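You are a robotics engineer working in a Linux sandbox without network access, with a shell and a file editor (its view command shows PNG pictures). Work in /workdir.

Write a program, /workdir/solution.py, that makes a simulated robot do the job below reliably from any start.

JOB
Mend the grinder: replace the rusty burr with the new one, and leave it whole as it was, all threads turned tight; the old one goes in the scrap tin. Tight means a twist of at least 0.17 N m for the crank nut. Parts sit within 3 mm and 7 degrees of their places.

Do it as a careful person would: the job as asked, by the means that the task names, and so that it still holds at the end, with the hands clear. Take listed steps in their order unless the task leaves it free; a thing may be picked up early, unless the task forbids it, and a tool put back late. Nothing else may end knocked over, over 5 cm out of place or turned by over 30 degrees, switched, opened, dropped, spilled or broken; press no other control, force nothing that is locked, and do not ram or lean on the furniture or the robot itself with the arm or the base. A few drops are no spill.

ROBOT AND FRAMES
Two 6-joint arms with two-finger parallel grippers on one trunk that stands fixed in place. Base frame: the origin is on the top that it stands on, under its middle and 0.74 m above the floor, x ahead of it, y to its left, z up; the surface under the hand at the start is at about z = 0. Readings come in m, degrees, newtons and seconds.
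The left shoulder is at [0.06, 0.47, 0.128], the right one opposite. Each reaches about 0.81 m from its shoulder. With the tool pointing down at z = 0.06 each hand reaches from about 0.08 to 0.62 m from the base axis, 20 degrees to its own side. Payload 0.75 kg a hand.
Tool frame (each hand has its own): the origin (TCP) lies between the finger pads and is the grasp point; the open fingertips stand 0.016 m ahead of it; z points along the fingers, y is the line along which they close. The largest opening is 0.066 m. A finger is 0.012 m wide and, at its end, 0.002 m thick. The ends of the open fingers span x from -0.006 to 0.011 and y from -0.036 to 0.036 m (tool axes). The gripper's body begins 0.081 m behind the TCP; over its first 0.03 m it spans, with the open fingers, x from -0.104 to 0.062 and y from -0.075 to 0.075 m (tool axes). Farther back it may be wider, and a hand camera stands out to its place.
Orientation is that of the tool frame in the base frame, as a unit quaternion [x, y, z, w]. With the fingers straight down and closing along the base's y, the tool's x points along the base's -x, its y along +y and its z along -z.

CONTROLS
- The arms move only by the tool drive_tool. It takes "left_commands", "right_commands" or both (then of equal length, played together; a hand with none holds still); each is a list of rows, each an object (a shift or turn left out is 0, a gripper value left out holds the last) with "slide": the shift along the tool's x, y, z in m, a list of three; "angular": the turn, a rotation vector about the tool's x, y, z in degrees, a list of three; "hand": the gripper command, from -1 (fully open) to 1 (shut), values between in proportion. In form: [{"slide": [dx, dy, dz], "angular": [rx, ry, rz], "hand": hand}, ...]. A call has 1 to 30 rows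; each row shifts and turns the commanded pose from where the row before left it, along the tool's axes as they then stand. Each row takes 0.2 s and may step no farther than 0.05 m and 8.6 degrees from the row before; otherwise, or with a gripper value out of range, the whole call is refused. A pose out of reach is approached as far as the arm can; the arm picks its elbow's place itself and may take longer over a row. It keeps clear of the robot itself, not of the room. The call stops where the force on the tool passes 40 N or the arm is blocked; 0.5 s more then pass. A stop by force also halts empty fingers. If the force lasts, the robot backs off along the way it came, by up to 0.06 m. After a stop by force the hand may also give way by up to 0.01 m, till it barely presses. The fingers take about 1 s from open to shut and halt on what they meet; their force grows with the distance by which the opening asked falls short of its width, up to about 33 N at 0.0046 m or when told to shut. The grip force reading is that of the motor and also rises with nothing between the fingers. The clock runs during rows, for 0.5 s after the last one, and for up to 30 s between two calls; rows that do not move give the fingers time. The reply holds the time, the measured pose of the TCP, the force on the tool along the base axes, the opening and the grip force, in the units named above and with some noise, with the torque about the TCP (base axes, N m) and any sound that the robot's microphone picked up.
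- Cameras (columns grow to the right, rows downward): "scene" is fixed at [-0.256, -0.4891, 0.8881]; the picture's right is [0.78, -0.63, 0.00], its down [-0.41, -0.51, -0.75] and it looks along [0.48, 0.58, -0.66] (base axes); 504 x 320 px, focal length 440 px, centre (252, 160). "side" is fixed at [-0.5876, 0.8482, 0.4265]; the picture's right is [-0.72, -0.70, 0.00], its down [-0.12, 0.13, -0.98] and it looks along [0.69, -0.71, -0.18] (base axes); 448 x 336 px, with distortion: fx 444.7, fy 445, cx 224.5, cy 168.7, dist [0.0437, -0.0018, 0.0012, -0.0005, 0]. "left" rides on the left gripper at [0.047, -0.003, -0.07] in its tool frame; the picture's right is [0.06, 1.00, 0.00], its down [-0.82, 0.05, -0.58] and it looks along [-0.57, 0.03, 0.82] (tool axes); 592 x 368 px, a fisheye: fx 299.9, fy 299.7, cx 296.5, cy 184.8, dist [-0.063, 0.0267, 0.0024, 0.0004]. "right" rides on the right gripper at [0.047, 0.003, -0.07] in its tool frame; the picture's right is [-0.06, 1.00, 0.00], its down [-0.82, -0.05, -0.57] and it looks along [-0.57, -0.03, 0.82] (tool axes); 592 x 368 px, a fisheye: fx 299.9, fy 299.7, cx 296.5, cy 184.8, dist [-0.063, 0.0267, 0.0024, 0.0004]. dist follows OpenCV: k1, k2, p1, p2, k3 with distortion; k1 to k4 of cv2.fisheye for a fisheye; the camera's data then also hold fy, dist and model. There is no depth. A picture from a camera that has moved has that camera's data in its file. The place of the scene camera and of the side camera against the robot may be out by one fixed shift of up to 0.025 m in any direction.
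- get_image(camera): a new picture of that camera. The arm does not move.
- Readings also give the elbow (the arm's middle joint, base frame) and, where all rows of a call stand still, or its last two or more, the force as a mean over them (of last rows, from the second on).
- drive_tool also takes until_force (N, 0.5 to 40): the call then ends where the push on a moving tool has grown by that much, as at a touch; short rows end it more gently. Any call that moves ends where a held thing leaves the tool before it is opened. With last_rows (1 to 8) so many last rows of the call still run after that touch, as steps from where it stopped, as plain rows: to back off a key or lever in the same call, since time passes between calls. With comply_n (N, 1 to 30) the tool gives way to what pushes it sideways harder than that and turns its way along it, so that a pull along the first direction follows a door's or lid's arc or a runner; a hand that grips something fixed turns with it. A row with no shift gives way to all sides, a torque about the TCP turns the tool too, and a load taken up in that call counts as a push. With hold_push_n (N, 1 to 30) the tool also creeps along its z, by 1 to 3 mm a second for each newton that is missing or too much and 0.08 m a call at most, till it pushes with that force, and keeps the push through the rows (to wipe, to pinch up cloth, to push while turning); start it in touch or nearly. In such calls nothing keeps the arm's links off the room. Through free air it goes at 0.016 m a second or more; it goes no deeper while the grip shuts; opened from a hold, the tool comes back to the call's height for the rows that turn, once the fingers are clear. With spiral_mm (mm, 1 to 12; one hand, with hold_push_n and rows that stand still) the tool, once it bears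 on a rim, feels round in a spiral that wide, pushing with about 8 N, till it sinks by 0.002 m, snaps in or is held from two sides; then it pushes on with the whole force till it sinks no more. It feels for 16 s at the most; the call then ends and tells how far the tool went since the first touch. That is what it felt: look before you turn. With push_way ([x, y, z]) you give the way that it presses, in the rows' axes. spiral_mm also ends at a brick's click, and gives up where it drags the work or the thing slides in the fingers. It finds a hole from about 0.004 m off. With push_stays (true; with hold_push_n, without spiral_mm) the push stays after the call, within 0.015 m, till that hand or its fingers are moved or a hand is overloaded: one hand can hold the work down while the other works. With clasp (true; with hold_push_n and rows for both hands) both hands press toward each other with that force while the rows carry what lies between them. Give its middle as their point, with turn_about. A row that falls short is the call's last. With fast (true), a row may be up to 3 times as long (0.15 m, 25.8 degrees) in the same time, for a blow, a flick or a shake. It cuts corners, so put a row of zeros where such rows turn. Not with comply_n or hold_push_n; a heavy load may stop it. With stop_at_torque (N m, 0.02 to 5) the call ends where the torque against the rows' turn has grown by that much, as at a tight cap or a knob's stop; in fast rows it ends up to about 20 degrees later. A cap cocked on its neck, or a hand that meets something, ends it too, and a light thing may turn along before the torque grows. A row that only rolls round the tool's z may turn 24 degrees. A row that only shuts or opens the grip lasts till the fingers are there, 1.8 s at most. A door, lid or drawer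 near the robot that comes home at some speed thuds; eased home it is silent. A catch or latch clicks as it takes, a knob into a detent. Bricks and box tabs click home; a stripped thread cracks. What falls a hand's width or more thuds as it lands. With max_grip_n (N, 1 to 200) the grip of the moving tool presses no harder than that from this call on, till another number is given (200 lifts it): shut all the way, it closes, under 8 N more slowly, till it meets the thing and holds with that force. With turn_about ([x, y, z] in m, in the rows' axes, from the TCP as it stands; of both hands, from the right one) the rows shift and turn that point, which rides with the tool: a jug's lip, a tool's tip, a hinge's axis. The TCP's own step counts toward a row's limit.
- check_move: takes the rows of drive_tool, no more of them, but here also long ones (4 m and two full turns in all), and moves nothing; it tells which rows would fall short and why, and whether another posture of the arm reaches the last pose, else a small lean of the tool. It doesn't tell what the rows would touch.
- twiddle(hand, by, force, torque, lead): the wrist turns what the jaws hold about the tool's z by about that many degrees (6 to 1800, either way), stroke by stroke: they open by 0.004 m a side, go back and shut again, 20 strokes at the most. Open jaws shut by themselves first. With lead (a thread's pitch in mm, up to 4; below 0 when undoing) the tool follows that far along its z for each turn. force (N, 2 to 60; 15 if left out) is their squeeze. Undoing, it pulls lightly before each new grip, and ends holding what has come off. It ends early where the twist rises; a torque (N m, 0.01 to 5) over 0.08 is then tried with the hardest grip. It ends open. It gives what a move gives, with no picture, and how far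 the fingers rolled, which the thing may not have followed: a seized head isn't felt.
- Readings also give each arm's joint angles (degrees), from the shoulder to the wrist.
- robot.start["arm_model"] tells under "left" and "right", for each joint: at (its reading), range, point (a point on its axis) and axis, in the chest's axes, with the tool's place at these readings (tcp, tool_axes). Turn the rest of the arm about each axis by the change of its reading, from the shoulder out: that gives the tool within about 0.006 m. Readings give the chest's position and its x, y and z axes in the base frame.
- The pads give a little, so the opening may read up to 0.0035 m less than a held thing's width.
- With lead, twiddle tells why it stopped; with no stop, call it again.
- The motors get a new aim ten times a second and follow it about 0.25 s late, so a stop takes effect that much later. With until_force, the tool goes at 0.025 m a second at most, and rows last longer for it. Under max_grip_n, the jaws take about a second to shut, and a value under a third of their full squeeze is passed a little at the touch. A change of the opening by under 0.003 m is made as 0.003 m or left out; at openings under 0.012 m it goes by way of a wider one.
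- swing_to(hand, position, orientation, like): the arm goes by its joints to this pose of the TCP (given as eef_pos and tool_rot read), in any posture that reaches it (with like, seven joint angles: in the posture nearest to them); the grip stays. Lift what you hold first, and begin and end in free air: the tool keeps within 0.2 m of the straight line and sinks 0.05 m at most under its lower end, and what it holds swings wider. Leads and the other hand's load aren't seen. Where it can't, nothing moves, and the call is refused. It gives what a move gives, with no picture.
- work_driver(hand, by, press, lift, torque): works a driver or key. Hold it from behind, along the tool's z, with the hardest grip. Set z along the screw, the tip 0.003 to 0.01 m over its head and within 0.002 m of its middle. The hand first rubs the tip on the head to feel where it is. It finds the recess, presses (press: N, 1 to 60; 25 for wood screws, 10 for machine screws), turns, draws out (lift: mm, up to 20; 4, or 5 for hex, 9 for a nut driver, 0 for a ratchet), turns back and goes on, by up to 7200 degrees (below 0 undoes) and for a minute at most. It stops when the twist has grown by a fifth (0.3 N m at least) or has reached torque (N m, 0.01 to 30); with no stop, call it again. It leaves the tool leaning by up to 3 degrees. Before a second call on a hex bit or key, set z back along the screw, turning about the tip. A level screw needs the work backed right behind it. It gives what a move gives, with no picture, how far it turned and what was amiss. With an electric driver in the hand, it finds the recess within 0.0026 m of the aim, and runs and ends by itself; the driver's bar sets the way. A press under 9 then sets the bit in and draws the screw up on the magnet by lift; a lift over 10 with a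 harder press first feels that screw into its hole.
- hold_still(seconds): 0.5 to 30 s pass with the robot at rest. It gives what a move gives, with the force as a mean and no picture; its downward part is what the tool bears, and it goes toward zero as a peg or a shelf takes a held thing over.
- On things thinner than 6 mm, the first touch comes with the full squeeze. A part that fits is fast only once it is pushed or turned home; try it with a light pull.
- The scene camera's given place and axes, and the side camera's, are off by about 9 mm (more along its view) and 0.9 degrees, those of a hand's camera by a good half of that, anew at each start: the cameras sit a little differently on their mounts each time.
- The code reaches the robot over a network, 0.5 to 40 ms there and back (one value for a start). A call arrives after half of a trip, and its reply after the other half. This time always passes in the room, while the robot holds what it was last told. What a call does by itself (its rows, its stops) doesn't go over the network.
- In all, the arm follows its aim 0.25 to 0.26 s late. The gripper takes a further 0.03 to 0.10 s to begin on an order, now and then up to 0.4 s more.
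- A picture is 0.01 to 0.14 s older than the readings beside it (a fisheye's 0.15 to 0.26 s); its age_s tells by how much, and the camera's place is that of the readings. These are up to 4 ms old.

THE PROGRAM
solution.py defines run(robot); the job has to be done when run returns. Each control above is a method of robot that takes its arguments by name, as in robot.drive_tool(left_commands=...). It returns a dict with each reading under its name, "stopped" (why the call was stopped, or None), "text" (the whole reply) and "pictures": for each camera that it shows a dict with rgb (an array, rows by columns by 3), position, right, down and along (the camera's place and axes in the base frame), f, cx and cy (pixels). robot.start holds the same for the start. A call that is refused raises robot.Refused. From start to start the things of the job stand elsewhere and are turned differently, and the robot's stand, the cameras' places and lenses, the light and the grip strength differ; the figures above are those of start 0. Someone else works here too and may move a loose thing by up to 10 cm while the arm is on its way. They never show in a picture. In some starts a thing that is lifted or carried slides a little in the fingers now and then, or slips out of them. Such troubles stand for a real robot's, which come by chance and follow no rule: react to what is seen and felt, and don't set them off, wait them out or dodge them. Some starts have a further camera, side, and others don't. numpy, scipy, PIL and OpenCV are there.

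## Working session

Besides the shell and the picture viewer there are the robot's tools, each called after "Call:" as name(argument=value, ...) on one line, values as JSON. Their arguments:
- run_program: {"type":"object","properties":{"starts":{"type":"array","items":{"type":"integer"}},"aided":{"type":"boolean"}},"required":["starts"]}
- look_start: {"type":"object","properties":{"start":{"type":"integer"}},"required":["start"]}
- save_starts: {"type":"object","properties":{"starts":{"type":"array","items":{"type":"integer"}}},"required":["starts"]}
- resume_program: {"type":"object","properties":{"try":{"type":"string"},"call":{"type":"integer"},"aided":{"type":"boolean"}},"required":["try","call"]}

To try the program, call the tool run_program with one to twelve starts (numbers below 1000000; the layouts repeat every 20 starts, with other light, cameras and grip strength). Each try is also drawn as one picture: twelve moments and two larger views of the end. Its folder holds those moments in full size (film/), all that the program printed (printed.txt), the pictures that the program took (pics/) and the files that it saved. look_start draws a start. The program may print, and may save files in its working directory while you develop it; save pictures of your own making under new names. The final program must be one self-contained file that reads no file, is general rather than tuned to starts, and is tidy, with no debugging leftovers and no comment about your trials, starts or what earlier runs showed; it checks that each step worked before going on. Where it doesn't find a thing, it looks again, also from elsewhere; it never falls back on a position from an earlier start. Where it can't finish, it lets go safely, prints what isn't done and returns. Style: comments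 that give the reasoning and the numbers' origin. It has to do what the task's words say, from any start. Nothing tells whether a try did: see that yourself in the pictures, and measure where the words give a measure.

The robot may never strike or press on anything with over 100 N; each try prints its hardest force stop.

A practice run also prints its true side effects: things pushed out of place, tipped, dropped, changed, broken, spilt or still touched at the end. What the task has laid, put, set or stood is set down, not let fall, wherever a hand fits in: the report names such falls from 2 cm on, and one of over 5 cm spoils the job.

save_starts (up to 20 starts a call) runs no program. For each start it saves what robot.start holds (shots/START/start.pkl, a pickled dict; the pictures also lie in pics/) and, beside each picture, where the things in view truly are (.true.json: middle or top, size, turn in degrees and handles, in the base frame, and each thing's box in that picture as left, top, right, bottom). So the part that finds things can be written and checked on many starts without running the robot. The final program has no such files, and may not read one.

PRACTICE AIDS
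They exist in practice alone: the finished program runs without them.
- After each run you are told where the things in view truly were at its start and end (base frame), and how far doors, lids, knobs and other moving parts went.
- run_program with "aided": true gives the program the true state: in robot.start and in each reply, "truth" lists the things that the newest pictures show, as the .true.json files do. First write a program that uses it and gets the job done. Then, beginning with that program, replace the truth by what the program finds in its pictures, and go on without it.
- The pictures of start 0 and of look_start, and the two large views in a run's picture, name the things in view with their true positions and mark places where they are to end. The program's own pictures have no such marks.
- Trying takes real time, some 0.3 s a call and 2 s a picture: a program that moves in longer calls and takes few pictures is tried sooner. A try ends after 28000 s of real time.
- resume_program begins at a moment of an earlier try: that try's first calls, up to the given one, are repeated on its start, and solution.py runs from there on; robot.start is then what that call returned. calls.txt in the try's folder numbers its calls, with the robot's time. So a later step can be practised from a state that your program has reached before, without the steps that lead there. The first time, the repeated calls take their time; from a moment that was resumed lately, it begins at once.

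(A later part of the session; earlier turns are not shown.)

```bash
cd /workdir && ls && wc -l src/*.py && cat src/a_base.py src/b_vision.py
```

```text
build.py
dev
mont.py
old
pics
runs
shots
show.py
solution.py
src
src_v1
src_v2_mid
src_v3
src_v4
src_v5
src_v5_pre
src_v6
start0
v
   111 src/a_base.py
   307 src/b_vision.py
   228 src/c_model.py
   304 src/d_hand.py
   248 src/e_room.py
   395 src/f_scene.py
   550 src/g_job.py
  2143 total
"""Mends the grinder: nut, crank and hopper come off, the rusty burr goes into the scrap tin, the
new burr takes its place, and hopper, crank and nut go back on.

The arms are soft and their readings are degrees off, while the parts fit the shaft within a
millimetre. So everything is measured with the hands' own cameras, by laying the outline of a
simple solid model on the picture. The grinder stands fast and serves to correct the readings;
a held part is measured in the fingers just before it goes on. Each part is looked at again after
it has been let go, and is taken up anew from wherever it lies if it is not where it belongs.

Lengths are in metres and angles in radians unless a comment says otherwise.
"""

import contextlib
import functools
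import itertools
import math
from collections import Counter, namedtuple

import cv2
import numpy as np
from numpy.linalg import inv
from scipy.optimize import nnls
from scipy.spatial.transform import Rotation

MM = 0.001
DEG = math.pi / 180
UP = np.array([0.0, 0.0, 1.0])


class Trouble(Exception):
    """The job cannot be finished; the message says why."""


class Setback(Trouble):
    """A step went wrong in a way that a fresh look and another try may mend."""


# ---------------------------------------------------------------- poses (4 x 4 matrices)

def rot(vector):
    return cv2.Rodrigues(np.asarray(vector, float))[0]


def rotvec(R):
    """The rotation vector; the quick formula fails near half a turn."""
    axis = np.array([R[2, 1] - R[1, 2], R[0, 2] - R[2, 0], R[1, 0] - R[0, 1]]) / 2
    sine, cosine = np.linalg.norm(axis), (np.trace(R) - 1) / 2
    if cosine < -0.9:
        return Rotation.from_matrix(R).as_rotvec()
    return axis if sine < 1e-9 else axis * math.atan2(sine, cosine) / sine


def pose(place=(0, 0, 0), R=None):
    T = np.eye(4)
    T[:3, 3] = place
    if R is not None:
        T[:3, :3] = R
    return T


def upright(x, y, z, yaw=0.0):
    return pose((x, y, z), rot(yaw * UP))


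def apply(T, points):
    return np.asarray(points) @ T[:3, :3].T + T[:3, 3]


def gap(A, B):
    """Shift and turn, along the outer frame's axes, that take pose A to pose B."""
    return np.r_[B[:3, 3] - A[:3, 3], rotvec(B[:3, :3] @ A[:3, :3].T)]


def moved(T, step):
    return pose(T[:3, 3] + step[:3], rot(step[3:]) @ T[:3, :3])


def raised(T, height):
    return pose(height * UP) @ T


def yaw_of(T):
    return math.atan2(T[1, 0] - T[0, 1], T[0, 0] + T[1, 1])


def heading_of(tool):
    """The way the hand's camera looks, told by the line along which the fingers close."""
    return math.atan2(-tool[0, 1], tool[1, 1])


def tilt_of(T):
    return math.acos(min(1.0, max(-1.0, T[2, 2])))


def wrap(angle, period=2 * math.pi):
    return (angle + period / 2) % period - period / 2


def toward(angle):
    return np.array([math.cos(angle), math.sin(angle), 0.0])


def square_up(axes):
    """The rotation nearest to three axes that are given to a few decimals."""
    u, _, v = np.linalg.svd(np.array(axes, float).T)
    return u @ v


def downward(heading, lean=0.0):
    """Fingers down, the hand camera looking toward heading, the fingers leaning that way."""
    return rot(heading * UP) @ rot([0, -lean, 0]) @ np.diag([-1.0, 1.0, -1.0])


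# ---------------------------------------------------------------- pictures

# Colour of each material as log(r/g), log(g/b) and log brightness, then their spreads. They are
# sampled from pictures balanced on the table top, which takes out the light and the colour cast.
COLOURS = {
    "table": ((0.12, 0.29, 5.10), (0.045, 0.07, 0.25)),
    "wood": ((0.41, 0.50, 4.60), (0.09, 0.13, 0.42)),
    "green": ((-0.50, 0.36, 3.75), (0.25, 0.18, 0.55)),
    "brass": ((0.33, 1.40, 4.30), (0.13, 0.40, 0.60)),
    "black": ((0.09, 0.10, 3.75), (0.09, 0.11, 0.42)),
    "red": ((1.35, 0.12, 4.20), (0.35, 0.18, 0.45)),
    "rust": ((0.49, 0.28, 3.95), (0.09, 0.09, 0.45)),
    "steel": ((0.06, 0.08, 5.00), (0.07, 0.09, 0.42)),
}
# Steel takes the colour of what it mirrors, so any edge will do for it.
LOOSE = ("any", "steel")


def sample(image, pixels):
    """The image's values at an array of (column, row) pairs, between the pixels too."""
    grid = np.asarray(pixels, np.float32).reshape(len(pixels), -1, 2)
    values = cv2.remap(image, grid[..., 0], grid[..., 1], cv2.INTER_LINEAR,
                       borderMode=cv2.BORDER_REPLICATE)
    return values.reshape(*np.shape(pixels)[:-1], *image.shape[2:])


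class View:
    """A hand's fisheye picture, and for each material how well each pixel matches it."""

    def __init__(self, picture):
        raw = np.asarray(picture["rgb"], np.float32)
        self.height, self.width = raw.shape[:2]
        self.focal = np.array([picture["f"], picture["fy"]])
        self.centre = np.array([picture["cx"], picture["cy"]])
        self.dist = picture["dist"]
        self.T = pose(picture["position"],
                      square_up([picture["right"], picture["down"], picture["along"]]))
        self.rgb = cv2.GaussianBlur(raw, (0, 0), 0.6)
        # 8 grey levels are added so that the grain of dark pixels does not count as colour.
        logs = np.log(self.rgb + 8)
        colour = np.dstack([logs[..., 0] - logs[..., 1], logs[..., 1] - logs[..., 2],
                            np.log(self.rgb.mean(2) + 8)])
        table = np.float32(COLOURS["table"][0])
        on_table = (np.abs(colour - table) < (0.13, 0.14, 0.45)).all(2) & (raw.max(2) < 252)
        if on_table.mean() > 0.04:
            colour -= np.median(colour[on_table], 0) - table
        like = {name: np.exp(-0.5 * (((colour - np.float32(mean)) / np.float32(spread)) ** 2)
                             .sum(2)) / np.float32(np.prod(spread))
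                for name, (mean, spread) in COLOURS.items()}
        total = sum(like.values()) + 0.02
        self.like = {name: value / total for name, value in like.items()}
        self.blurred = {name: cv2.GaussianBlur(self.like[name], (0, 0), 1.5) for name in like}
        self.hidden = np.zeros(raw.shape[:2], np.uint8)

    def stretch(self, angle):
        """By how much the lens stretches an angle from its axis (OpenCV's fisheye model)."""
        k, square = self.dist, angle * angle
        return 1 + square * (k[0] + square * (k[1] + square * (k[2] + square * k[3])))

    def project(self, points):
        """Pixels of points given in the camera's frame."""
        X = np.asarray(points, float)
        r = np.hypot(X[..., 0], X[..., 1]) + 1e-12
        angle = np.minimum(np.arctan2(r, X[..., 2]), 1.5)
        return X[..., :2] * (angle * self.stretch(angle) / r)[..., None] * self.focal + self.centre

    def rays(self, pixels):
        """Unit rays in the camera's frame."""
        xy = (np.asarray(pixels, float) - self.centre) / self.focal
        angle = r = np.linalg.norm(xy, axis=-1, keepdims=True) + 1e-12
        for _ in range(6):
            angle = r / self.stretch(angle)
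        return np.concatenate([xy / r * np.sin(angle), np.cos(angle)], -1)

    def shows(self, pixels, margin=4):
        inside = ((pixels > margin) & (pixels < (self.width - 1 - margin,
                                                 self.height - 1 - margin))).all(-1)
        return inside & (sample(self.hidden, pixels) == 0)

    def match(self, stuff, points):
        """How much the picture looks like a material at points of the room, and which it shows."""
        pixels = self.project(apply(inv(self.T), points))
        shown = self.shows(pixels)
        return sample(self.like[stuff], pixels) * shown, shown


# ---------------------------------------------------------------- solids and their outlines

class Lathe:
    """A profile of (radius, height) points in mm, swept round an upright axis. rims are the
    points that make an edge. Those of a sharp solid show even against its own material."""

    def __init__(self, stuff, profile, rims=None, at=(0, 0), sharp=False):
        self.stuff, self.sharp, self.profile = stuff, sharp, np.array(profile, float) * MM
        self.rims = range(len(profile)) if rims is None else rims
        self.at = np.array([*at, 0]) * MM
        self.centre = self.at + self.profile[:, 1].mean() * UP
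        self.hull = self.at + np.array([r * toward(a) + z * UP for r, z in self.profile
                                        for a in np.arange(0, 6.2, 0.4 if r > 0.015 else 1)])

    def hit(self, eye, rays):
        """How far from eye each ray first meets the solid."""
        o, (dx, dy, dz) = eye - self.at, rays.T
        best = np.full(len(rays), np.inf)
        with np.errstate(divide="ignore", invalid="ignore"):
            for (r0, z0), (r1, z1) in zip(self.profile[:-1], self.profile[1:]):
                if z0 == z1:
                    t = (z0 - o[2]) / dz
                    r = np.hypot(o[0] + t * dx, o[1] + t * dy)
                    best = np.where((t > 0) & (t < best) & ((r - r0) * (r - r1) <= 0), t, best)
                    continue
                slope = (r1 - r0) / (z1 - z0)
                r = r0 + slope * (o[2] - z0)
                a = dx * dx + dy * dy - (slope * dz) ** 2
                b = o[0] * dx + o[1] * dy - r * slope * dz
                root = np.sqrt(b * b - a * (o[0] ** 2 + o[1] ** 2 - r * r))
                for t in ((-b - root) / a, (-b + root) / a):
                    z = o[2] + t * dz
                    best = np.where((t > 0) & (t < best) & ((z - z0) * (z - z1) <= 0), t, best)
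        return best

    def edges(self, eye, step):
        """Points and tangents of the rims, and of the flanks where the sight grazes them."""
        o, points, tangents = eye - self.at, [np.zeros((0, 3))], [np.zeros((0, 3))]
        for r, z in self.profile[list(self.rims)]:
            a = np.linspace(0, 2 * np.pi, max(16, int(2 * np.pi * r / step)), endpoint=False)
            points.append(np.c_[r * np.cos(a), r * np.sin(a), np.full(len(a), z)])
            tangents.append(np.c_[-np.sin(a), np.cos(a), 0 * a])
        for (r0, z0), (r1, z1) in zip(self.profile[:-1], self.profile[1:]):
            if abs(z1 - z0) < 2 * MM:
                continue
            graze = (r0 + (r1 - r0) / (z1 - z0) * (o[2] - z0)) / (math.hypot(*o[:2]) + 1e-9)
            if abs(graze) > 0.98:
                continue
            count = max(1, int(abs(z1 - z0) / step))
            for side in (-1, 1):
                out = toward(math.atan2(o[1], o[0]) + side * math.acos(graze))
                a, b = r0 * out + z0 * UP, r1 * out + z1 * UP
                points.append(a + np.outer((np.arange(count) + 0.5) / count, b - a))
                tangents.append(np.tile((b - a) / np.linalg.norm(b - a), (count, 1)))
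        return np.vstack(points) + self.at, np.vstack(tangents)


class Box:
    """A block between the given x, y and z limits in mm."""

    def __init__(self, stuff, x, y, z, sharp=False):
        self.stuff, self.sharp = stuff, sharp
        self.low, self.high = np.array([x, y, z], float).T * MM
        self.centre = (self.low + self.high) / 2
        self.hull = np.stack(np.meshgrid(*[np.linspace(a, b, 2 + int((b - a) / 0.02)) for a, b
                                           in zip(self.low, self.high)]), -1).reshape(-1, 3)

    def hit(self, eye, rays):
        """How far from eye each ray first meets the block."""
        with np.errstate(divide="ignore", invalid="ignore"):
            a, b = (self.low - eye) / rays, (self.high - eye) / rays
        near, far = np.minimum(a, b).max(1), np.maximum(a, b).min(1)
        return np.where((near <= far) & (near > 0), near, np.inf)

    def edges(self, _eye, step):
        """Points and tangents of the twelve edges, which are the same from anywhere."""
        points, tangents = [], []
        for i, j, k in ((0, 1, 2), (1, 2, 0), (2, 0, 1)):
            length = self.high[i] - self.low[i]
            count = int(length / step)
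            for a in (self.low, self.high):
                for b in (self.low, self.high):
                    line = np.zeros((count, 3))
                    line[:, i] = self.low[i] + (np.arange(count) + 0.5) / max(count, 1) * length
                    line[:, j], line[:, k] = a[j], b[k]
                    points.append(line)
                    tangents.append(np.tile(np.eye(3)[i], (count, 1)))
        return np.vstack(points), np.vstack(tangents)


def cast(items, rays):
    """Depth and index (-1: none) of the first of the (solid, pose) items that each ray meets."""
    depths = np.array([solid.hit(inv(T)[:3, 3], rays @ T[:3, :3]) for solid, T in items])
    first = depths.min(0)
    return first, np.where(np.isfinite(first), depths.argmin(0), -1)


# Edge points in the camera's frame, their pixels, outward normals and the material within.
Outline = namedtuple("Outline", "points pixels normals stuff")


def normals_of(view, points, tangents):
    pixels = view.project(points)
    along = view.project(points + 1e-4 * tangents) - pixels
    along /= np.linalg.norm(along, axis=1, keepdims=True) + 1e-12
    return pixels, np.c_[along[:, 1], -along[:, 0]]


def outline(view, solids, T, others=(), spacing=5):
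    """Visible edges of solids at pose T where the material changes; others may hide them."""
    eye = inv(T)[:3, 3]
    step = spacing * np.linalg.norm(eye - solids[0].centre) / view.focal[0]
    found = [solid.edges(eye, step) for solid in solids]
    owner = np.concatenate([np.full(len(points), i) for i, (points, _) in enumerate(found)])
    points = apply(T, np.vstack([points for points, _ in found]))
    pixels, normals = normals_of(view, points, np.vstack([t for _, t in found]) @ T[:3, :3].T)
    keep = view.shows(pixels)
    if not keep.any():
        return Outline(*[np.zeros((0, n)) for n in (3, 2, 2)], np.zeros(0, str))
    owner, points, pixels, normals = owner[keep], points[keep], pixels[keep], normals[keep]
    items = [(solid, T) for solid in solids] + list(others)
    depth, index = cast(items, view.rays(np.vstack([pixels, pixels + normals, pixels - normals])))
    depth, (_, ahead, behind) = depth[:len(pixels)], np.split(index, 3)
    # Rays a pixel to either side of an edge tell what lies within and without it.
    flip = (ahead == owner) & (behind != owner)
    normals[flip] *= -1
    inner, outer = np.where(flip, ahead, behind), np.where(flip, behind, ahead)
    stuff = np.array([solid.stuff for solid, _ in items] + ["none"])
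    covered = np.linalg.norm(points, axis=1) - depth
    border = ((covered < 4 * MM) & (inner == owner) & (stuff[inner] != stuff[outer])
              & (stuff[inner] != "mirror"))
    crease = (covered < MM) & np.array([solid.sharp for solid in solids])[owner]
    keep = np.r_[np.flatnonzero(border), np.flatnonzero(crease)]
    # Edges that are seen one upon another count once.
    keep = keep[np.unique(pixels[keep] // 3 @ (1, 1000), return_index=True)[1]]
    return Outline(points[keep], pixels[keep], normals[keep],
                   np.where(border, stuff[inner], "any")[keep])


# ---------------------------------------------------------------- fitting outlines to a picture

def find_edges(view, edge, reach):
    """How far along each normal the material ends (pixels), and how sure that is (0 to 1)."""
    s = np.arange(-reach - 2, reach + 2.01, 0.5)
    across = np.c_[-edge.normals[:, 1], edge.normals[:, 0]]
    grid = (edge.pixels[:, None, None] + s[None, :, None, None] * edge.normals[:, None, None]
            + np.array([-1, 0, 1])[None, None, :, None] * across[:, None, None])
    rgb = sample(view.rgb, grid).mean(2)
    like = np.zeros(rgb.shape[:2])
    for stuff in set(edge.stuff):
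        mine = edge.stuff == stuff
        like[mine] = -s / 8 if stuff in LOOSE else sample(view.like[stuff], grid[mine]).mean(2)
    change = np.linalg.norm(rgb[:, 2:] - rgb[:, :-2], axis=2)[:, 2:-2]
    inner, s = change[:, 1:-1], s[4:-4]
    contrast = inner / (rgb.mean(2)[:, 4:-4] + 20)
    # An edge is a peak of change at which the material stops. A contrast of 12 % stands clear
    # of the grain and counts in full; among equals the stronger and the nearer one wins.
    score = (((inner >= change[:, :-2]) & (inner > change[:, 2:]))
             * np.clip(like[:, :-8] - like[:, 8:], 0, 1) * np.minimum(contrast / 0.12, 1)
             * (1 + 0.3 * np.minimum(contrast, 1)) * (1 - 0.3 * (s / reach) ** 2))
    rows, best = np.arange(len(score)), score.argmax(1)
    a, b, c = (change[rows, best + i] for i in range(3))
    score = score[rows, best]
    return (s[best] + np.clip(0.25 * (a - c) / np.minimum(a - 2 * b + c, -1e-6), -0.5, 0.5),
            np.minimum(score / 0.5, 1) * (score > 0.12))


def best_shift(view, edge, reach):
    """The shift in pixels that lays an outline best over its materials, and how well it lies."""
    steps = np.linspace(-reach, reach, 2 * int(reach / 2.5) + 1) * (reach >= 2.5)
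    shifts = np.stack(np.meshgrid(steps, steps), -1).reshape(-1, 2)
    total = np.zeros(len(shifts))
    for stuff in set(edge.stuff) - {"any"}:
        mine = np.flatnonzero(edge.stuff == stuff)
        some, like = mine[::max(1, len(mine) // 60)], view.blurred[stuff]
        at, out = edge.pixels[some][:, None] + shifts, 3 * edge.normals[some][:, None]
        total += len(mine) ** 0.5 * (sample(like, at - out) - sample(like, at + out)).mean(0)
    return shifts[total.argmax()], total.max()


# A fitted pose, its information matrix (shift and turn of the frame that was fitted), the share of
# the outline that the picture bears out, the number of such points, and whether that is proof.
Fit = namedtuple("Fit", "T info share count sure")
NO_FIT = Fit(np.eye(4), np.zeros((6, 6)), 0.0, 0, False)


def fit(view, outline_at, guess, spread, about, shift=0, reaches=(9, 6, 4, 3, 2, 2)):
    """Moves a pose (in the camera's frame) till its outline lies on the picture's edges.

    spread is how far the guess is trusted, as shifts and turns of the frame "about" that rides
    on the thing; with shift, the outline is first sought that many pixels round the guess.
    Then its points seek their edges within ever smaller reaches, in pixels.
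    """
    start = T = guess @ about
    prior = np.diag(1 / np.square(spread))
    for reach in ([None] if shift else []) + list(reaches):
        edge = outline_at(T @ inv(about))
        if len(edge.pixels) < 12:
            return NO_FIT
        slope = np.stack([((view.project(edge.points + 1e-5 * axis) - edge.pixels)
                           * edge.normals).sum(1) / 1e-5 for axis in T[:3, :3].T], 1)
        J = np.c_[slope, np.cross(apply(inv(T), edge.points), slope)]
        if reach is None:
            off, sure, reach = edge.normals @ best_shift(view, edge, shift)[0], 1.0, 1000
        else:
            off, sure = find_edges(view, edge, reach)
        back, step = gap(np.eye(4), inv(T) @ start), np.zeros(6)
        for _ in range(5):
            # Neighbouring points share their errors, so each counts as good to one pixel.
            weight = sure / (1 + ((off - J @ step) / max(0.5, reach / 4)) ** 2)
            info = J.T @ (J * weight[:, None])
            step = np.linalg.solve(info + prior, J.T @ (weight * off) + prior @ back)
        T = T @ moved(np.eye(4), step)
    good = (sure > 0) & (np.abs(off - J @ step) < 1.2)
    # Print and clutter can bear out half of any outline by chance, and more of a short one for
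    # which any edge will do.
    chance = 0.55 + 0.17 * np.isin(edge.stuff, LOOSE).mean() * min(1, 140 / len(good))
    return Fit(T @ inv(about), info, good.mean(), int(good.sum()),
               good.mean() > chance and good.sum() >= 16)
```

```bash
cd /workdir && cat src/c_model.py src/d_hand.py
```

```text
# ---------------------------------------------------------------- the things of the job

# The fingers' largest opening.
OPEN = 0.066
# The middle of the pads' last centimetre, in the tool frame.
PAD = np.array([4, 0, 14]) * MM
# Heights over the table.
SHAFT_TIP = 194 * MM
TIN_FLOOR = 4 * MM
ALL_ROUND = range(-165, 181, 15)

# A disc or ring by which a thing is first noticed: material, centre, inner and outer radius.
Blob = namedtuple("Blob", "stuff centre inner outer")
# The tool's pose in a part's frame, the opening that it reads there, and how awkward that is.
Grip = namedtuple("Grip", "T width cost")


class Thing:
    """Something to be found in pictures. Its sizes are in mm, measured in close pictures; those
    of the grinder's parts are given as they sit in the whole grinder, crank toward -y.
    T is its pose as last known, and seen tells whether nothing has happened to it since.

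    It looks the same after a turn by period (0: any turn). rests are the ways it can lie on a
    table, as a tilt about y after a turn about z, in degrees.
    """

    def __init__(self, name, solids, blobs, period=2 * math.pi, rests=((0, 0),)):
        self.name, self.solids, self.period = name, solids, period
        self.blobs = [Blob(stuff, np.array(centre) * MM, inner * MM, outer * MM)
                      for stuff, centre, inner, outer in blobs]
        self.rests = [rot([0, tilt * DEG, 0]) @ rot(turn * DEG * UP) for tilt, turn in rests]
        self.hull = np.vstack([solid.hull for solid in solids])
        self.foot = self.hull[:, 2].min()
        self.middle = pose((self.hull.min(0) + self.hull.max(0)) / 2)
        self.size = np.linalg.norm(np.ptp(self.hull, axis=0))
        self.T, self.seen, self.marks = None, False, []

    def points(self, T=None):
        return apply(self.T if T is None else T, self.hull)

    def centre(self, T=None):
        return ((self.T if T is None else T) @ self.middle)[:3, 3]

    def alike(self, T):
        """Of the poses that look like T, the one nearest to the last known."""
        turn = 0 if self.T is None else yaw_of(inv(self.T) @ T)
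        return T @ upright(0, 0, 0, (wrap(turn, self.period) if self.period else 0) - turn)

    def lying(self, place, R):
        """The pose with the turn R whose middle is over place and whose lowest point is at it."""
        T = pose(place, R) @ inv(self.middle)
        return raised(T, place[2] - self.points(T)[:, 2].min())


class Part(Thing):
    """A thing that is carried. On the way to its seat it has to enter something at each of the
    heights in gates. With its grips it can be seated; rescues take it up however it has fallen.
    On its side it rests just as well after a turn about its axis by roll."""

    def __init__(self, name, solids, blobs, period, rests, roll, gates, grips, rescues):
        super().__init__(name, solids, blobs, period, rests)
        self.gates, self.grips, self.rescues = [gate * MM for gate in gates], grips, rescues
        self.marks = [solid for solid in solids if isinstance(solid, Box) and period == math.pi]
        self.pad = apply(grips[0].T, PAD)[2]
        self.clear = max(self.gates[0], SHAFT_TIP - self.foot)
        self.layings = np.array([rest @ rot(turn * DEG * UP) for rest in self.rests
                                 for turn in range(0, 360, roll)])

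    def clearance(self, grip, ups):
        """The open hand's least height over a table on which the part lies, for each of the
        directions ups in its frame. The hand may lean 4 degrees more than is read."""
        shape = hand_points(opening(grip.width))
        hand = apply(grip.T, shape) @ ups.T - 4 * DEG * (PAD[2] - shape[:, 2:])
        return hand.min(0) - (self.hull @ ups.T).min(0)

    def laying(self, grip, upright_worth=2.0):
        """The best way to lay the part down with a grip, and its price. That counts the part's
        tilt, the hand's lean and, most of all, any want of room for the hand."""
        ups = self.layings[:, 2]
        cost = (upright_worth * np.arccos(ups[:, 2].clip(-1, 1)) + slant(-ups @ grip.T[:3, 2])
                + 2 * np.maximum(0, -self.clearance(grip, ups)) / MM)
        return self.layings[cost.argmin()], cost.min()


def slant(cosine):
    """The price of a hand that leans from straight down: 1 at 45 degrees."""
    return (np.arccos(np.clip(cosine, -1, 1)) / (45 * DEG)) ** 2


def grips_on(pad, width, turns, leans, at=(0, 0), point=PAD, cost=0.0):
    """Grips across an upright cylinder, with the given point of the tool at the height pad.
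    width is the opening that is read on it; it is a little under the size, as the pads give."""
    return [Grip(pose(np.array([*at, pad]) * MM, downward(turn * DEG, lean * DEG)) @ pose(-point),
                 width * MM, cost) for turn in turns for lean in leans]


def opening(width):
    """12 mm to spare on each side: safe for the approach, yet clear of the neighbours."""
    return min(OPEN, width + 0.024)


def body():
    """Bare steel only mirrors what is round it, so it hides things but gives no outline."""
    return Thing("grinder", [
        Box("wood", (-60.2, 60.2), (-60.2, 60.2), (88.8, 97)),
        Box("wood", (-54.5, 54.5), (-54.5, 54.5), (10, 88.8)),
        Box("wood", (-61.2, 61.2), (-77, 77), (0, 10)),
        Box("mirror", (-72, -54), (-7, 7), (27, 41)),
        Lathe("black", [(31.9, 97), (31.9, 107.5), (26, 107.5)], rims=[0, 1]),
        Lathe("mirror", [(5, 97), (5, 180), (3, 180), (3, 194), (0, 194)], rims=[]),
    ], [("green", (0, 0, 150), 24, 48)])


def tin():
    walls = ([Box("red", x, (-53, 53), (0, 25)) for x in ((-63, -62), (62, 63))]
             + [Box("red", (-63, 63), y, (0, 25)) for y in ((-53, -52), (52, 53))])
    return Thing("scrap tin", [Box("red", (-62, 62), (-52, 52), (0, 4))] + walls,
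                 [("red", (0, 0, 15), 0, 58)], math.pi)


def nut():
    """It is held on the wrist's axis, so that the last joint alone can turn it."""
    return Part("crank nut", [
        Lathe("brass", [(3.2, 181), (7, 181), (7, 186), (12.05, 186), (12.7, 186.65),
                        (12.7, 194.35), (12.05, 195), (3.6, 195)], rims=range(1, 7)),
        Lathe("brass", [(3.6, 195), (3.2, 195), (3.2, 181)], rims=[1, 2], sharp=True),
    ], [("brass", (0, 0, 190), 4, 12)], 0, [(0, 0), (43, 0), (90, 0), (180, 0)], roll=15,
        gates=[13], grips=grips_on(185.5, 23.8, ALL_ROUND, [0], point=PAD * UP),
        rescues=grips_on(188.5, 23.8, ALL_ROUND, ALL_ROUND))


def crank():
    """Its gates are the shaft's tip and the flat that drives it. A lean of 12 degrees shows the
    camera its hub. It tumbles about its long arm, so a rescue takes the knob."""
    return Part("crank", [
        Lathe("black", [(4, 169), (10.9, 169), (10.9, 181), (4, 181)], rims=[1, 2]),
        Box("black", (-6.9, 6.9), (-89, 0), (169.5, 174)),
        Lathe("wood", [(7, 174), (7, 181.1), (12.9, 189), (12.9, 203.9), (10.6, 207.5), (7, 209),
                       (0, 209)], rims=range(6), at=(0, -82.2)),
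    ], [("wood", (0, -82.2, 197), 0, 12), ("black", (0, 0, 175), 4, 11)], 2 * math.pi,
        [(tilt, 0) for tilt in (0, 75, -75, 132, -132)], roll=360,
        gates=[25, 11], grips=grips_on(175, 21.5, (-90, 90), [12]),
        rescues=grips_on(196, 25.5, ALL_ROUND, range(-120, 121, 15), at=(0, -82.2)))


def hopper():
    """Its enamel is so glossy that the cone's outside may take any colour. A rescue takes the
    hub from above or, as it barely fits between the fingers, at some cost the collar from below."""
    return Part("hopper", [
        Lathe("green", [(50.3, 151), (50.3, 152), (47.7, 152), (25.5, 118), (25.5, 107),
                        (29.1, 107), (29.1, 119.5)], rims=[0, 1, 4, 5], sharp=True),
        Lathe("any", [(29.1, 119.5), (50.3, 151)], rims=[1]),
        Lathe("green", [(5, 138), (10.9, 138), (10.9, 169), (5, 169)], rims=[1, 2], sharp=True),
        Box("green", (-4, 4), (-44, 44), (144, 149), sharp=True),
    ], [("green", (0, 0, 145), 20, 46)], math.pi, [(0, 0), (64, 0), (157, 0), (180, 0)], roll=15,
        gates=[56, 42, 12], grips=grips_on(153, 21.5, (-90, 90), [12]),
        rescues=grips_on(160, 21.5, ALL_ROUND, range(-45, 46, 15))
        + grips_on(113, 57.5, ALL_ROUND, [*range(-180, -104, 10), *range(110, 180, 10)], cost=1))


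def burr(name, face, wall):
    """A ring with two ears, held above them for its seat and between them for a rescue from
    below. The new one's faces look grey, while its walls mirror the table."""
    ears = [Box(face, (-8.4, 8.4), y, (97, 106), sharp=True) for y in ((24, 32.1), (-32.1, -24))]
    return Part(name, [
        Lathe(face, [(24.9, 118.3), (24.9, 119), (20.6, 119)], rims=[1, 2], sharp=True),
        Lathe(face, [(16.6, 97), (24.9, 97), (24.9, 97.7)], rims=[1], sharp=True),
        Lathe(wall, [(24.9, 97.7), (24.9, 118.3)], rims=[]),
        Lathe(wall, [(20.6, 119), (16.6, 97)], rims=[]),
    ] + ears, [(face, (0, 0, 108), 17, 25)], math.pi,
        [(0, 0), (90, -30), (90, 0), (90, 30), (180, 0)], roll=180, gates=[11],
        grips=[grip for turn in range(-60, 61, 15) for grip in
               grips_on(114.3, 49.5, (turn - 90, turn + 90), (12, 24), cost=(turn / 60) ** 2)],
        rescues=grips_on(114.3, 49.5, ALL_ROUND, range(-45, 46, 15))
        + grips_on(108, 49.5, (-120, -90, -60, 60, 90, 120), ALL_ROUND))


@functools.lru_cache
def hand_points(width):
    """Points on the fingers, their rail, the camera, the motor's box and the wrist: x range,
    y range and z in mm, from the gripper's data and its pictures."""
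    half = width / MM / 2
    blocks = [((0, 10), (half, half + 3), 16), ((-8, 14), (half, half + 10), -6),
              ((-18, 18), (half, half + 20), -28), ((-27, 20), (half, half + 32), -52),
              ((-28, 28), (0, 80), -72), ((40, 66), (0, 22), -58), ((-104, -50), (0, 45), -94),
              ((-50, 62), (0, 45), -100), ((-50, 62), (0, 45), -125), ((-45, 45), (0, 45), -150),
              ((-45, 45), (0, 45), -175)]
    points = np.vstack([Box("black", x, y, (z, z)).hull for x, y, z in blocks])
    return np.unique(np.vstack([points, points * (1, -1, 1)]), axis=0)


def finger_edges(width):
    """Three straight outline edges of each finger, as (side, from, to) in the tool frame."""
    for side in (-1, 1):
        near, far = (np.array([x * MM, side * width / 2, 16 * MM]) for x in (9.6, -0.8))
        yield side, far + 55 * MM * np.array([-0.37, side * 0.10, -1]), far
        yield side, far, near
        yield side, near, near + 22 * MM * np.array([0.20, side * 0.43, -1])


def finger_outline(view, width, T):
    """The outline of the fingertips, with the tool at T in the camera's frame."""
    points, tangents = [], []
    for side, a, b in finger_edges(width):
        share = np.linspace(0.12, 0.88, max(8, int(np.linalg.norm(b - a) / (1.5 * MM))))
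        points.append(a + np.outer(share, b - a))
        tangents.append(np.tile(side * (b - a), (len(share), 1)))
    points = apply(T, np.vstack(points))
    pixels, normals = normals_of(view, points, np.vstack(tangents) @ T[:3, :3].T)
    keep = view.shows(pixels)
    return Outline(points[keep], pixels[keep], normals[keep], np.full(keep.sum(), "black"))


def hide_fingers(view, width, T):
    """Marks the pixels that the fingers and their carriers cover."""
    for side in (-1, 1):
        corners = np.array([(-27, 7, -54), (-0.8, 0, 16), (9.6, 0, 16), (13.6, 8.6, -4),
                            (17, 30, -20), (18, 70, -22), (-27, 90, -54)]) * (MM, side * MM, MM)
        corners[:, 1] += side * width / 2
        rim = np.vstack([np.linspace(a, b, 10) for a, b in zip(corners, np.roll(corners, -1, 0))])
        shape = [np.round(view.project(apply(T, rim))).astype(np.int32)]
        cv2.fillPoly(view.hidden, shape, 1)
        cv2.polylines(view.hidden, shape, True, 1, 7)
    # The lens shows nothing of use beyond 62 degrees from its axis.
    pixels = np.dstack(np.meshgrid(np.arange(view.width), np.arange(view.height)))
    view.hidden[view.rays(pixels)[..., 2] < math.cos(62 * DEG)] = 1


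# ---------------------------------------------------------------- one arm and its camera

# Of the seven joint readings, the third is always 0.
JOINTS = [0, 1, 3, 4, 5, 6]
# Friction lets each joint stand anywhere within this band round its command (measured by
# running the joints slowly to and fro).
PLAY = np.array([0.72, 1.45, 1.2, 0.35, 0.5, 0.65]) * DEG
# From arm_model: the wrist lies this far behind the TCP, and two links of about equal length
# join it to the shoulder. At REACH the elbow is still bent by 15 degrees.
WRIST, LINK, REACH = 0.2, 0.303, 0.601


class Hand:
    """An arm. Its poses are true ones: the readings q plus joint offsets found by its camera.

    eye is the camera's pose in the tool frame and held that of the load. squeezed is the opening
    at which the load was taken, clearest the share of its outline that its last measure showed.
    """

    def __init__(self, robot, side):
        self.robot, self.side = robot, side
        model, chest = robot.start["arm_model"][side], np.array(robot.start["chest position"])
        self.tool = pose(np.array(model["tcp"]) + chest, square_up(model["tool_axes"]))
        self.points = np.array(model["point"])[JOINTS] + chest
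        axes = np.array(model["axis"])[JOINTS]
        # The arms mirror each other. Here the last joint of both counts the way a nut is undone.
        self.signs = np.r_[np.ones(5), -np.sign(axes[5] @ self.tool[:3, 2])]
        self.axes = axes * (self.signs / np.linalg.norm(axes, axis=1))[:, None]
        self.at = np.radians(model["at"])[JOINTS] * self.signs
        self.range = np.radians(model["range"])[JOINTS].T + [[DEG], [-DEG]]
        self.shoulder = self.points[1]
        self.offset, self.sag = np.zeros(6), np.zeros(6)
        self.load, self.held, self.squeezed, self.clearest = None, None, 0.0, 0.0
        self.read(robot.start)
        view = View(robot.start["pictures"][side])
        self.eye = inv(self.T) @ view.T
        self.eye_known = self.find_fingers(view)
        self.reset_command()

    def fk(self, q):
        """Tool pose and Jacobian at joint angles q."""
        T, axes, points = np.eye(4), [], []
        for axis, point, angle in zip(self.axes, self.points, q - self.at):
            axes.append(T[:3, :3] @ axis)
            points.append(apply(T, point))
            R = rot(axis * angle)
            T = T @ pose(point - R @ point, R)
        T, axes = T @ self.tool, np.array(axes)
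        return T, np.vstack([np.cross(axes, T[:3, 3] - np.array(points)).T, axes.T])

    def ik(self, T, q):
        """Joint readings near q that bring the tool truly to T, or None."""
        q = q + self.offset
        for _ in range(40):
            now, J = self.fk(q)
            error = gap(now, T)
            if np.abs(error).max() < 5e-6:
                return q - self.offset
            step = np.linalg.solve(J.T @ J + 1e-6 * np.eye(6), J.T @ error)
            q = q + step * min(1, 0.4 / np.abs(step).max())
            q[2] = max(q[2], 3 * DEG)
        return None

    @property
    def T(self):
        return self.fk(self.q + self.offset)[0]

    def bearing(self, place):
        """The direction of a place from the shoulder."""
        return math.atan2(place[1] - self.shoulder[1], place[0] - self.shoulder[0])

    def roll_at(self, T):
        """The last joint's angle with the tool at T."""
        return wrap(heading_of(T) - self.bearing(T[:3, 3]))

    def links(self, T):
        """Wrist and elbow with the tool at T."""
        wrist = T[:3, 3] - WRIST * T[:3, 2]
        out = wrist - self.shoulder
        over = UP - out * out[2] / (out @ out)
        rise = math.sqrt(max(0.0, LINK ** 2 - out @ out / 4))
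        return wrist, self.shoulder + out / 2 + rise * over / np.linalg.norm(over)

    def strain(self, T):
        """0 for an easy posture, rising to about 1 at a joint's limit, and infinite beyond; the
        limits are the ranges in arm_model less a few degrees for the offsets.
        A wrist that is nearly straight spins wildly for small moves, so that is a limit too.
        An arm that is folded up would bring a camera that looks back against its own base."""
        wrist, elbow = self.links(T)
        span, forearm = np.linalg.norm(wrist - self.shoulder), (wrist - elbow) / LINK
        bend = math.acos(np.clip(forearm @ T[:3, 2], -1, 1))
        hinge, lateral = np.cross(forearm, T[:3, 2]), toward(self.bearing(wrist) + math.pi / 2)
        roll = abs(math.atan2(hinge @ T[:3, 0], hinge @ T[:3, 1]))
        if (span > REACH or math.hypot(*(wrist - self.shoulder)[:2]) < 0.16 or roll > 160 * DEG
                or abs(self.roll_at(T)) > 160 * DEG or not 20 * DEG < bend < 123 * DEG
                or hinge @ lateral < 0 or span < 0.26 and roll > 85 * DEG):
            return math.inf
        return (max(0.0, span - 0.54) / (REACH - 0.54)) ** 2 + 0.5 * (roll / math.pi) ** 2

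    def headroom(self, T):
        """How far the tool can rise from T; nothing here needs it higher than 0.38 m."""
        out = self.links(T)[0] - self.shoulder
        return min(math.sqrt(max(0.0, REACH ** 2 - out[:2] @ out[:2])) - out[2], 0.38 - T[2, 3])

    def between(self, A, B, share):
        """A pose on the way from A to B that turns the way the last joint's range allows."""
        turn = self.bearing(B[:3, 3]) + self.roll_at(B) - self.bearing(A[:3, 3]) - self.roll_at(A)
        tilt = rotvec(rot(-turn * UP) @ B[:3, :3] @ A[:3, :3].T)
        return pose(A[:3, 3] + share * (B[:3, 3] - A[:3, 3]),
                    rot(share * turn * UP) @ rot(share * tilt) @ A[:3, :3])

    def read(self, reply):
        """Takes this arm's readings from a reply, and passes the reply on."""
        side = self.side
        told = pose(reply[side + "_eef_pos"],
                    Rotation.from_quat(reply[side + "_tool_rot"]).as_matrix())
        q = np.radians(reply[side + "_joint angles"])[JOINTS] * self.signs
        # Angles come in steps of 0.1 degree, the place in steps of 0.1 mm: blend the two.
        T, J = self.fk(q)
        weight = np.repeat([1 / 1e-4, 1 / 1.2e-3], 3)
        A = J * weight[:, None]
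        self.q = q + np.linalg.solve(A.T @ A + np.eye(6) / 8e-4 ** 2, A.T @ (gap(T, told) * weight))
        self.width = reply[side + "_gripper_width"]
        self.force = np.array(reply[side + "_wrist_force"])
        self.twist = reply[side + "_ft_torque"][2]
        return reply

    def reset_command(self):
        """Rows count from the commanded pose, which no reading tells. A swing of no length sets
        it to where the arm stands; where that is refused, it is near there anyway."""
        self.command, T = self.q.copy(), self.fk(self.q)[0]
        with contextlib.suppress(self.robot.Refused):
            self.read(self.robot.swing_to(
                hand=self.side, position=T[:3, 3].tolist(),
                orientation=Rotation.from_matrix(T[:3, :3]).as_quat().tolist(),
                like=np.insert(self.q * self.signs / DEG, 2, 0).tolist()))

    def rows(self, start, end):
        """The rows from one joint command to the next, halved till drive_tool allows them."""
        step = gap(np.eye(4), inv(self.fk(start)[0]) @ self.fk(end)[0])
        most = 22 if np.array_equal(start[:5], end[:5]) else 8.4
        if np.linalg.norm(step[:3]) > 0.048 or np.linalg.norm(step[3:]) > most * DEG:
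            return self.rows(start, (start + end) / 2) + self.rows((start + end) / 2, end)
        return [{"slide": step[:3].tolist(), "angular": (step[3:] / DEG).tolist()}]

    def send(self, commands, rest=0, **options):
        """Drives through joint commands and stands still for rest rows. Tells whether a stop on
        torque ended that; any other stop, or the loss of the load, is a setback."""
        commands, stopped = np.clip(commands, *self.range), None
        rows = sum(map(self.rows, [self.command, *commands], commands), []) + [{}] * rest
        while rows and not stopped:
            call, rows = {self.side + "_commands": rows[:30]}, rows[30:]
            reply = self.read(self.robot.drive_tool(**call, **options))
            stopped = reply["stopped"] or "out of reach" in reply["text"] and "fell short"
        self.command = commands[-1]
        if stopped:
            self.reset_command()
        if self.load and (abs(self.width - self.squeezed) > 5 * MM
                          or "left the tool" in (stopped or "")):
            part = self.load
            self.let_go()
            raise Setback(f"the {part.name} slipped out of the fingers")
        if stopped and not (options and "torque" in stopped):
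            raise Setback(f"the {self.side} arm {stopped}")
        return bool(stopped)

    def follow(self, path, touching=False):
        """Runs through joint readings, leading each joint by nearly half its play as it turns.
        What a joint still trails by in free air is its sag under the load."""
        for piece in np.array_split(np.array(path), math.ceil(len(path) / 27)):
            start, last, command = self.q, self.q, self.command
            sense, commands = np.zeros(6), []
            for q in piece:
                turns = np.abs(q - last) > 0.1 * DEG
                sense = np.where(turns, np.sign(q - last), sense)
                command = np.where(turns, q + self.sag + 0.85 * sense * PLAY / 2, command)
                last = np.where(turns, q, last)
                commands.append(command)
            self.send(commands, rest=1)
            slid = (sense != 0) & (np.abs(self.q - start) > 0.3 * DEG) & (not touching)
            lag = self.command - self.q - 0.85 * sense * PLAY / 2
            self.sag += slid * 0.5 * (lag - self.sag)

    def line(self, *poses, step=0.015, touching=False):
        """Moves the tool in straight lines through poses, by step or 6 degrees a row at most."""
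        start, q, path = self.T, self.q, []
        for T in poses:
            turn = np.linalg.norm(gap(start, self.between(start, T, 0.25))[3:]) * 4
            count = max(1, math.ceil(np.linalg.norm(T[:3, 3] - start[:3, 3]) / step),
                        math.ceil(turn / (6 * DEG)))
            for i in range(1, count + 1):
                q = self.ik(self.between(start, T, i / count), q)
                if q is None:
                    raise Setback(f"the {self.side} arm cannot reach {np.round(T[:3, 3], 3)}")
                path.append(q)
            start = T
        self.follow(path, touching)

    def settle(self, T, within=0.5 * MM, tries=8, height=3.0):
        """Creeps onto T, by choice with the joints that friction already lets slide that way.
        The height may be off by so many times more. Joints that stick and slip cannot make the
        smallest steps, so each try asks for less."""
        # A turn counts as the shift that it makes 0.08 m away, the length of the largest part.
        weight = np.array([1, 1, 0.5, 0.08, 0.08, 0.08])
        for _ in range(tries):
            # Friction alone reads under 6 N upward; more means that something is in the way.
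            if self.force[2] > 12:
                return self.relax()
            # In free air a joint stands within its play, so the sag cannot be far from its lag.
            lag = self.command - self.q
            self.sag = np.clip(self.sag, lag - 0.6 * PLAY, lag + 0.6 * PLAY)
            now, J = self.fk(self.q + self.offset)
            error = gap(now, T)
            if (math.hypot(*error[:2]) < within and abs(error[2]) < height * within
                    and np.linalg.norm(error[3:]) < max(0.8 * DEG, within / 0.06)):
                return
            within *= 1.2
            # Each joint may go either way, at a cost that grows with the play it has to cross.
            A, lag = J * weight[:, None], lag - self.sag
            lever = np.linalg.norm(A, axis=0)
            slack = np.maximum(0, 0.4 - np.r_[lag / PLAY, -lag / PLAY])
            cost = np.diag(np.tile(lever, 2) * (0.12 + 0.7 * slack))
            both = nnls(np.vstack([np.c_[A, -A], cost]), np.r_[error * weight, np.zeros(12)])[0]
            step = both[:6] - both[6:]
            jump = np.sign(step) * np.maximum(0, 0.275 * PLAY - np.sign(step) * lag)
            step = np.clip((np.abs(step) * lever > 0.2 * MM) * (step + jump), -2 * DEG, 2 * DEG)
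            self.send([self.command + step])

    def sink(self, drop, over=None):
        """A small step down. The heavy joints slide on evenly, as they need not turn back, while
        the light wrist steers toward the pose over. Tells how far the tool really sank."""
        now, J = self.fk(self.q + self.offset)
        step = np.linalg.solve(J, [0, 0, -drop, 0, 0, 0])
        if over is not None:
            step[3:] += 0.8 * np.linalg.solve(J[[0, 1, 5], 3:], gap(now, over)[[0, 1, 5]])
            sense = np.sign(step) * (np.abs(step) > 0.06 * DEG)
            lag = sense * (self.command - self.q - self.sag)
            step[3:] += (sense * np.clip(0.35 * PLAY - lag, 0, 0.8 * PLAY))[3:]
        self.send([self.command + step])
        return now[2, 3] - self.T[2, 3]

    def roll(self, to, step=20 * DEG, **options):
        """Turns the last joint alone; tells whether a stop ended that early."""
        angles = np.linspace(self.command[5], to, 2 + int(abs(to - self.command[5]) / step))
        return self.send([np.r_[self.command[:5], angle] for angle in angles[1:]], 2, **options)

    def relax(self):
        """Takes the push off, so that nothing springs when the fingers open."""
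        self.send([self.q + self.sag])

    def jaws(self, width):
        rows = [{"hand": float(np.clip(1 - 2 * width / OPEN, -1, 1))}]
        self.read(self.robot.drive_tool(**{self.side + "_commands": rows}))

    def take(self, part, grip):
        """Shuts the fingers; the opening tells whether they hold the part as was meant."""
        self.jaws(0)
        if abs(self.width - grip.width) > 3 * MM:
            raise Setback(f"the fingers did not close on the {part.name}")
        # The fingers have pushed it to the middle between them.
        held = inv(self.T) @ part.T
        self.load, self.squeezed, self.clearest = part, self.width, 0.0
        self.held = pose((0, -(held @ grip.T)[1, 3], 0)) @ held

    @property
    def grip(self):
        return Grip(inv(self.held), self.squeezed, 0)

    def let_go(self, width=None):
        """Opens the fingers. Where the load then lies has to be seen anew."""
        if self.load:
            self.load.T, self.load.seen, self.load = self.T @ self.held, False, None
        self.jaws(width or opening(max(self.width, self.squeezed)))

    def look(self):
        """A picture with the camera's true place and the fingers masked out. It is up to 0.26 s
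        old, so the arm rests first."""
        self.read(self.robot.hold_still(seconds=0.5))
        view = View(self.robot.get_image(camera=self.side)["pictures"][self.side])
        view.T = self.T @ self.eye
        if not self.eye_known and self.width > OPEN - MM:
            self.eye_known = self.find_fingers(view)
            view.T = self.T @ self.eye
        hide_fingers(view, self.width, inv(self.eye))
        return view

    def find_fingers(self, view):
        """Finds how the camera sits on the hand, from the open fingers' outline. Its given place
        may be out by a centimetre or more, so all shifts up to 22 mm are tried first."""
        guess = inv(self.eye)
        edge = finger_outline(view, self.width, guess)
        steps = np.arange(-22, 23, 2.0) * MM
        shifts = np.stack(np.meshgrid(steps, steps, steps), -1).reshape(-1, 3)
        black = cv2.GaussianBlur(view.like["black"], (0, 0), 3)
        at, out = view.project(edge.points[::3, None] + shifts), 5 * edge.normals[::3, None]
        best = shifts[(sample(black, at - out) - sample(black, at + out)).mean(0).argmax()]
        found = fit(view, lambda T: finger_outline(view, self.width, T), pose(best) @ guess,
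                    [5 * MM] * 3 + [0.35 * DEG, 0.15 * DEG, 0.35 * DEG], pose(PAD))
        say("fingers", self.side, found.share, mmdeg(gap(self.eye, inv(found.T))))  #D
        if found.share > 0.8:
            self.eye = inv(found.T)
        return found.share > 0.8
```

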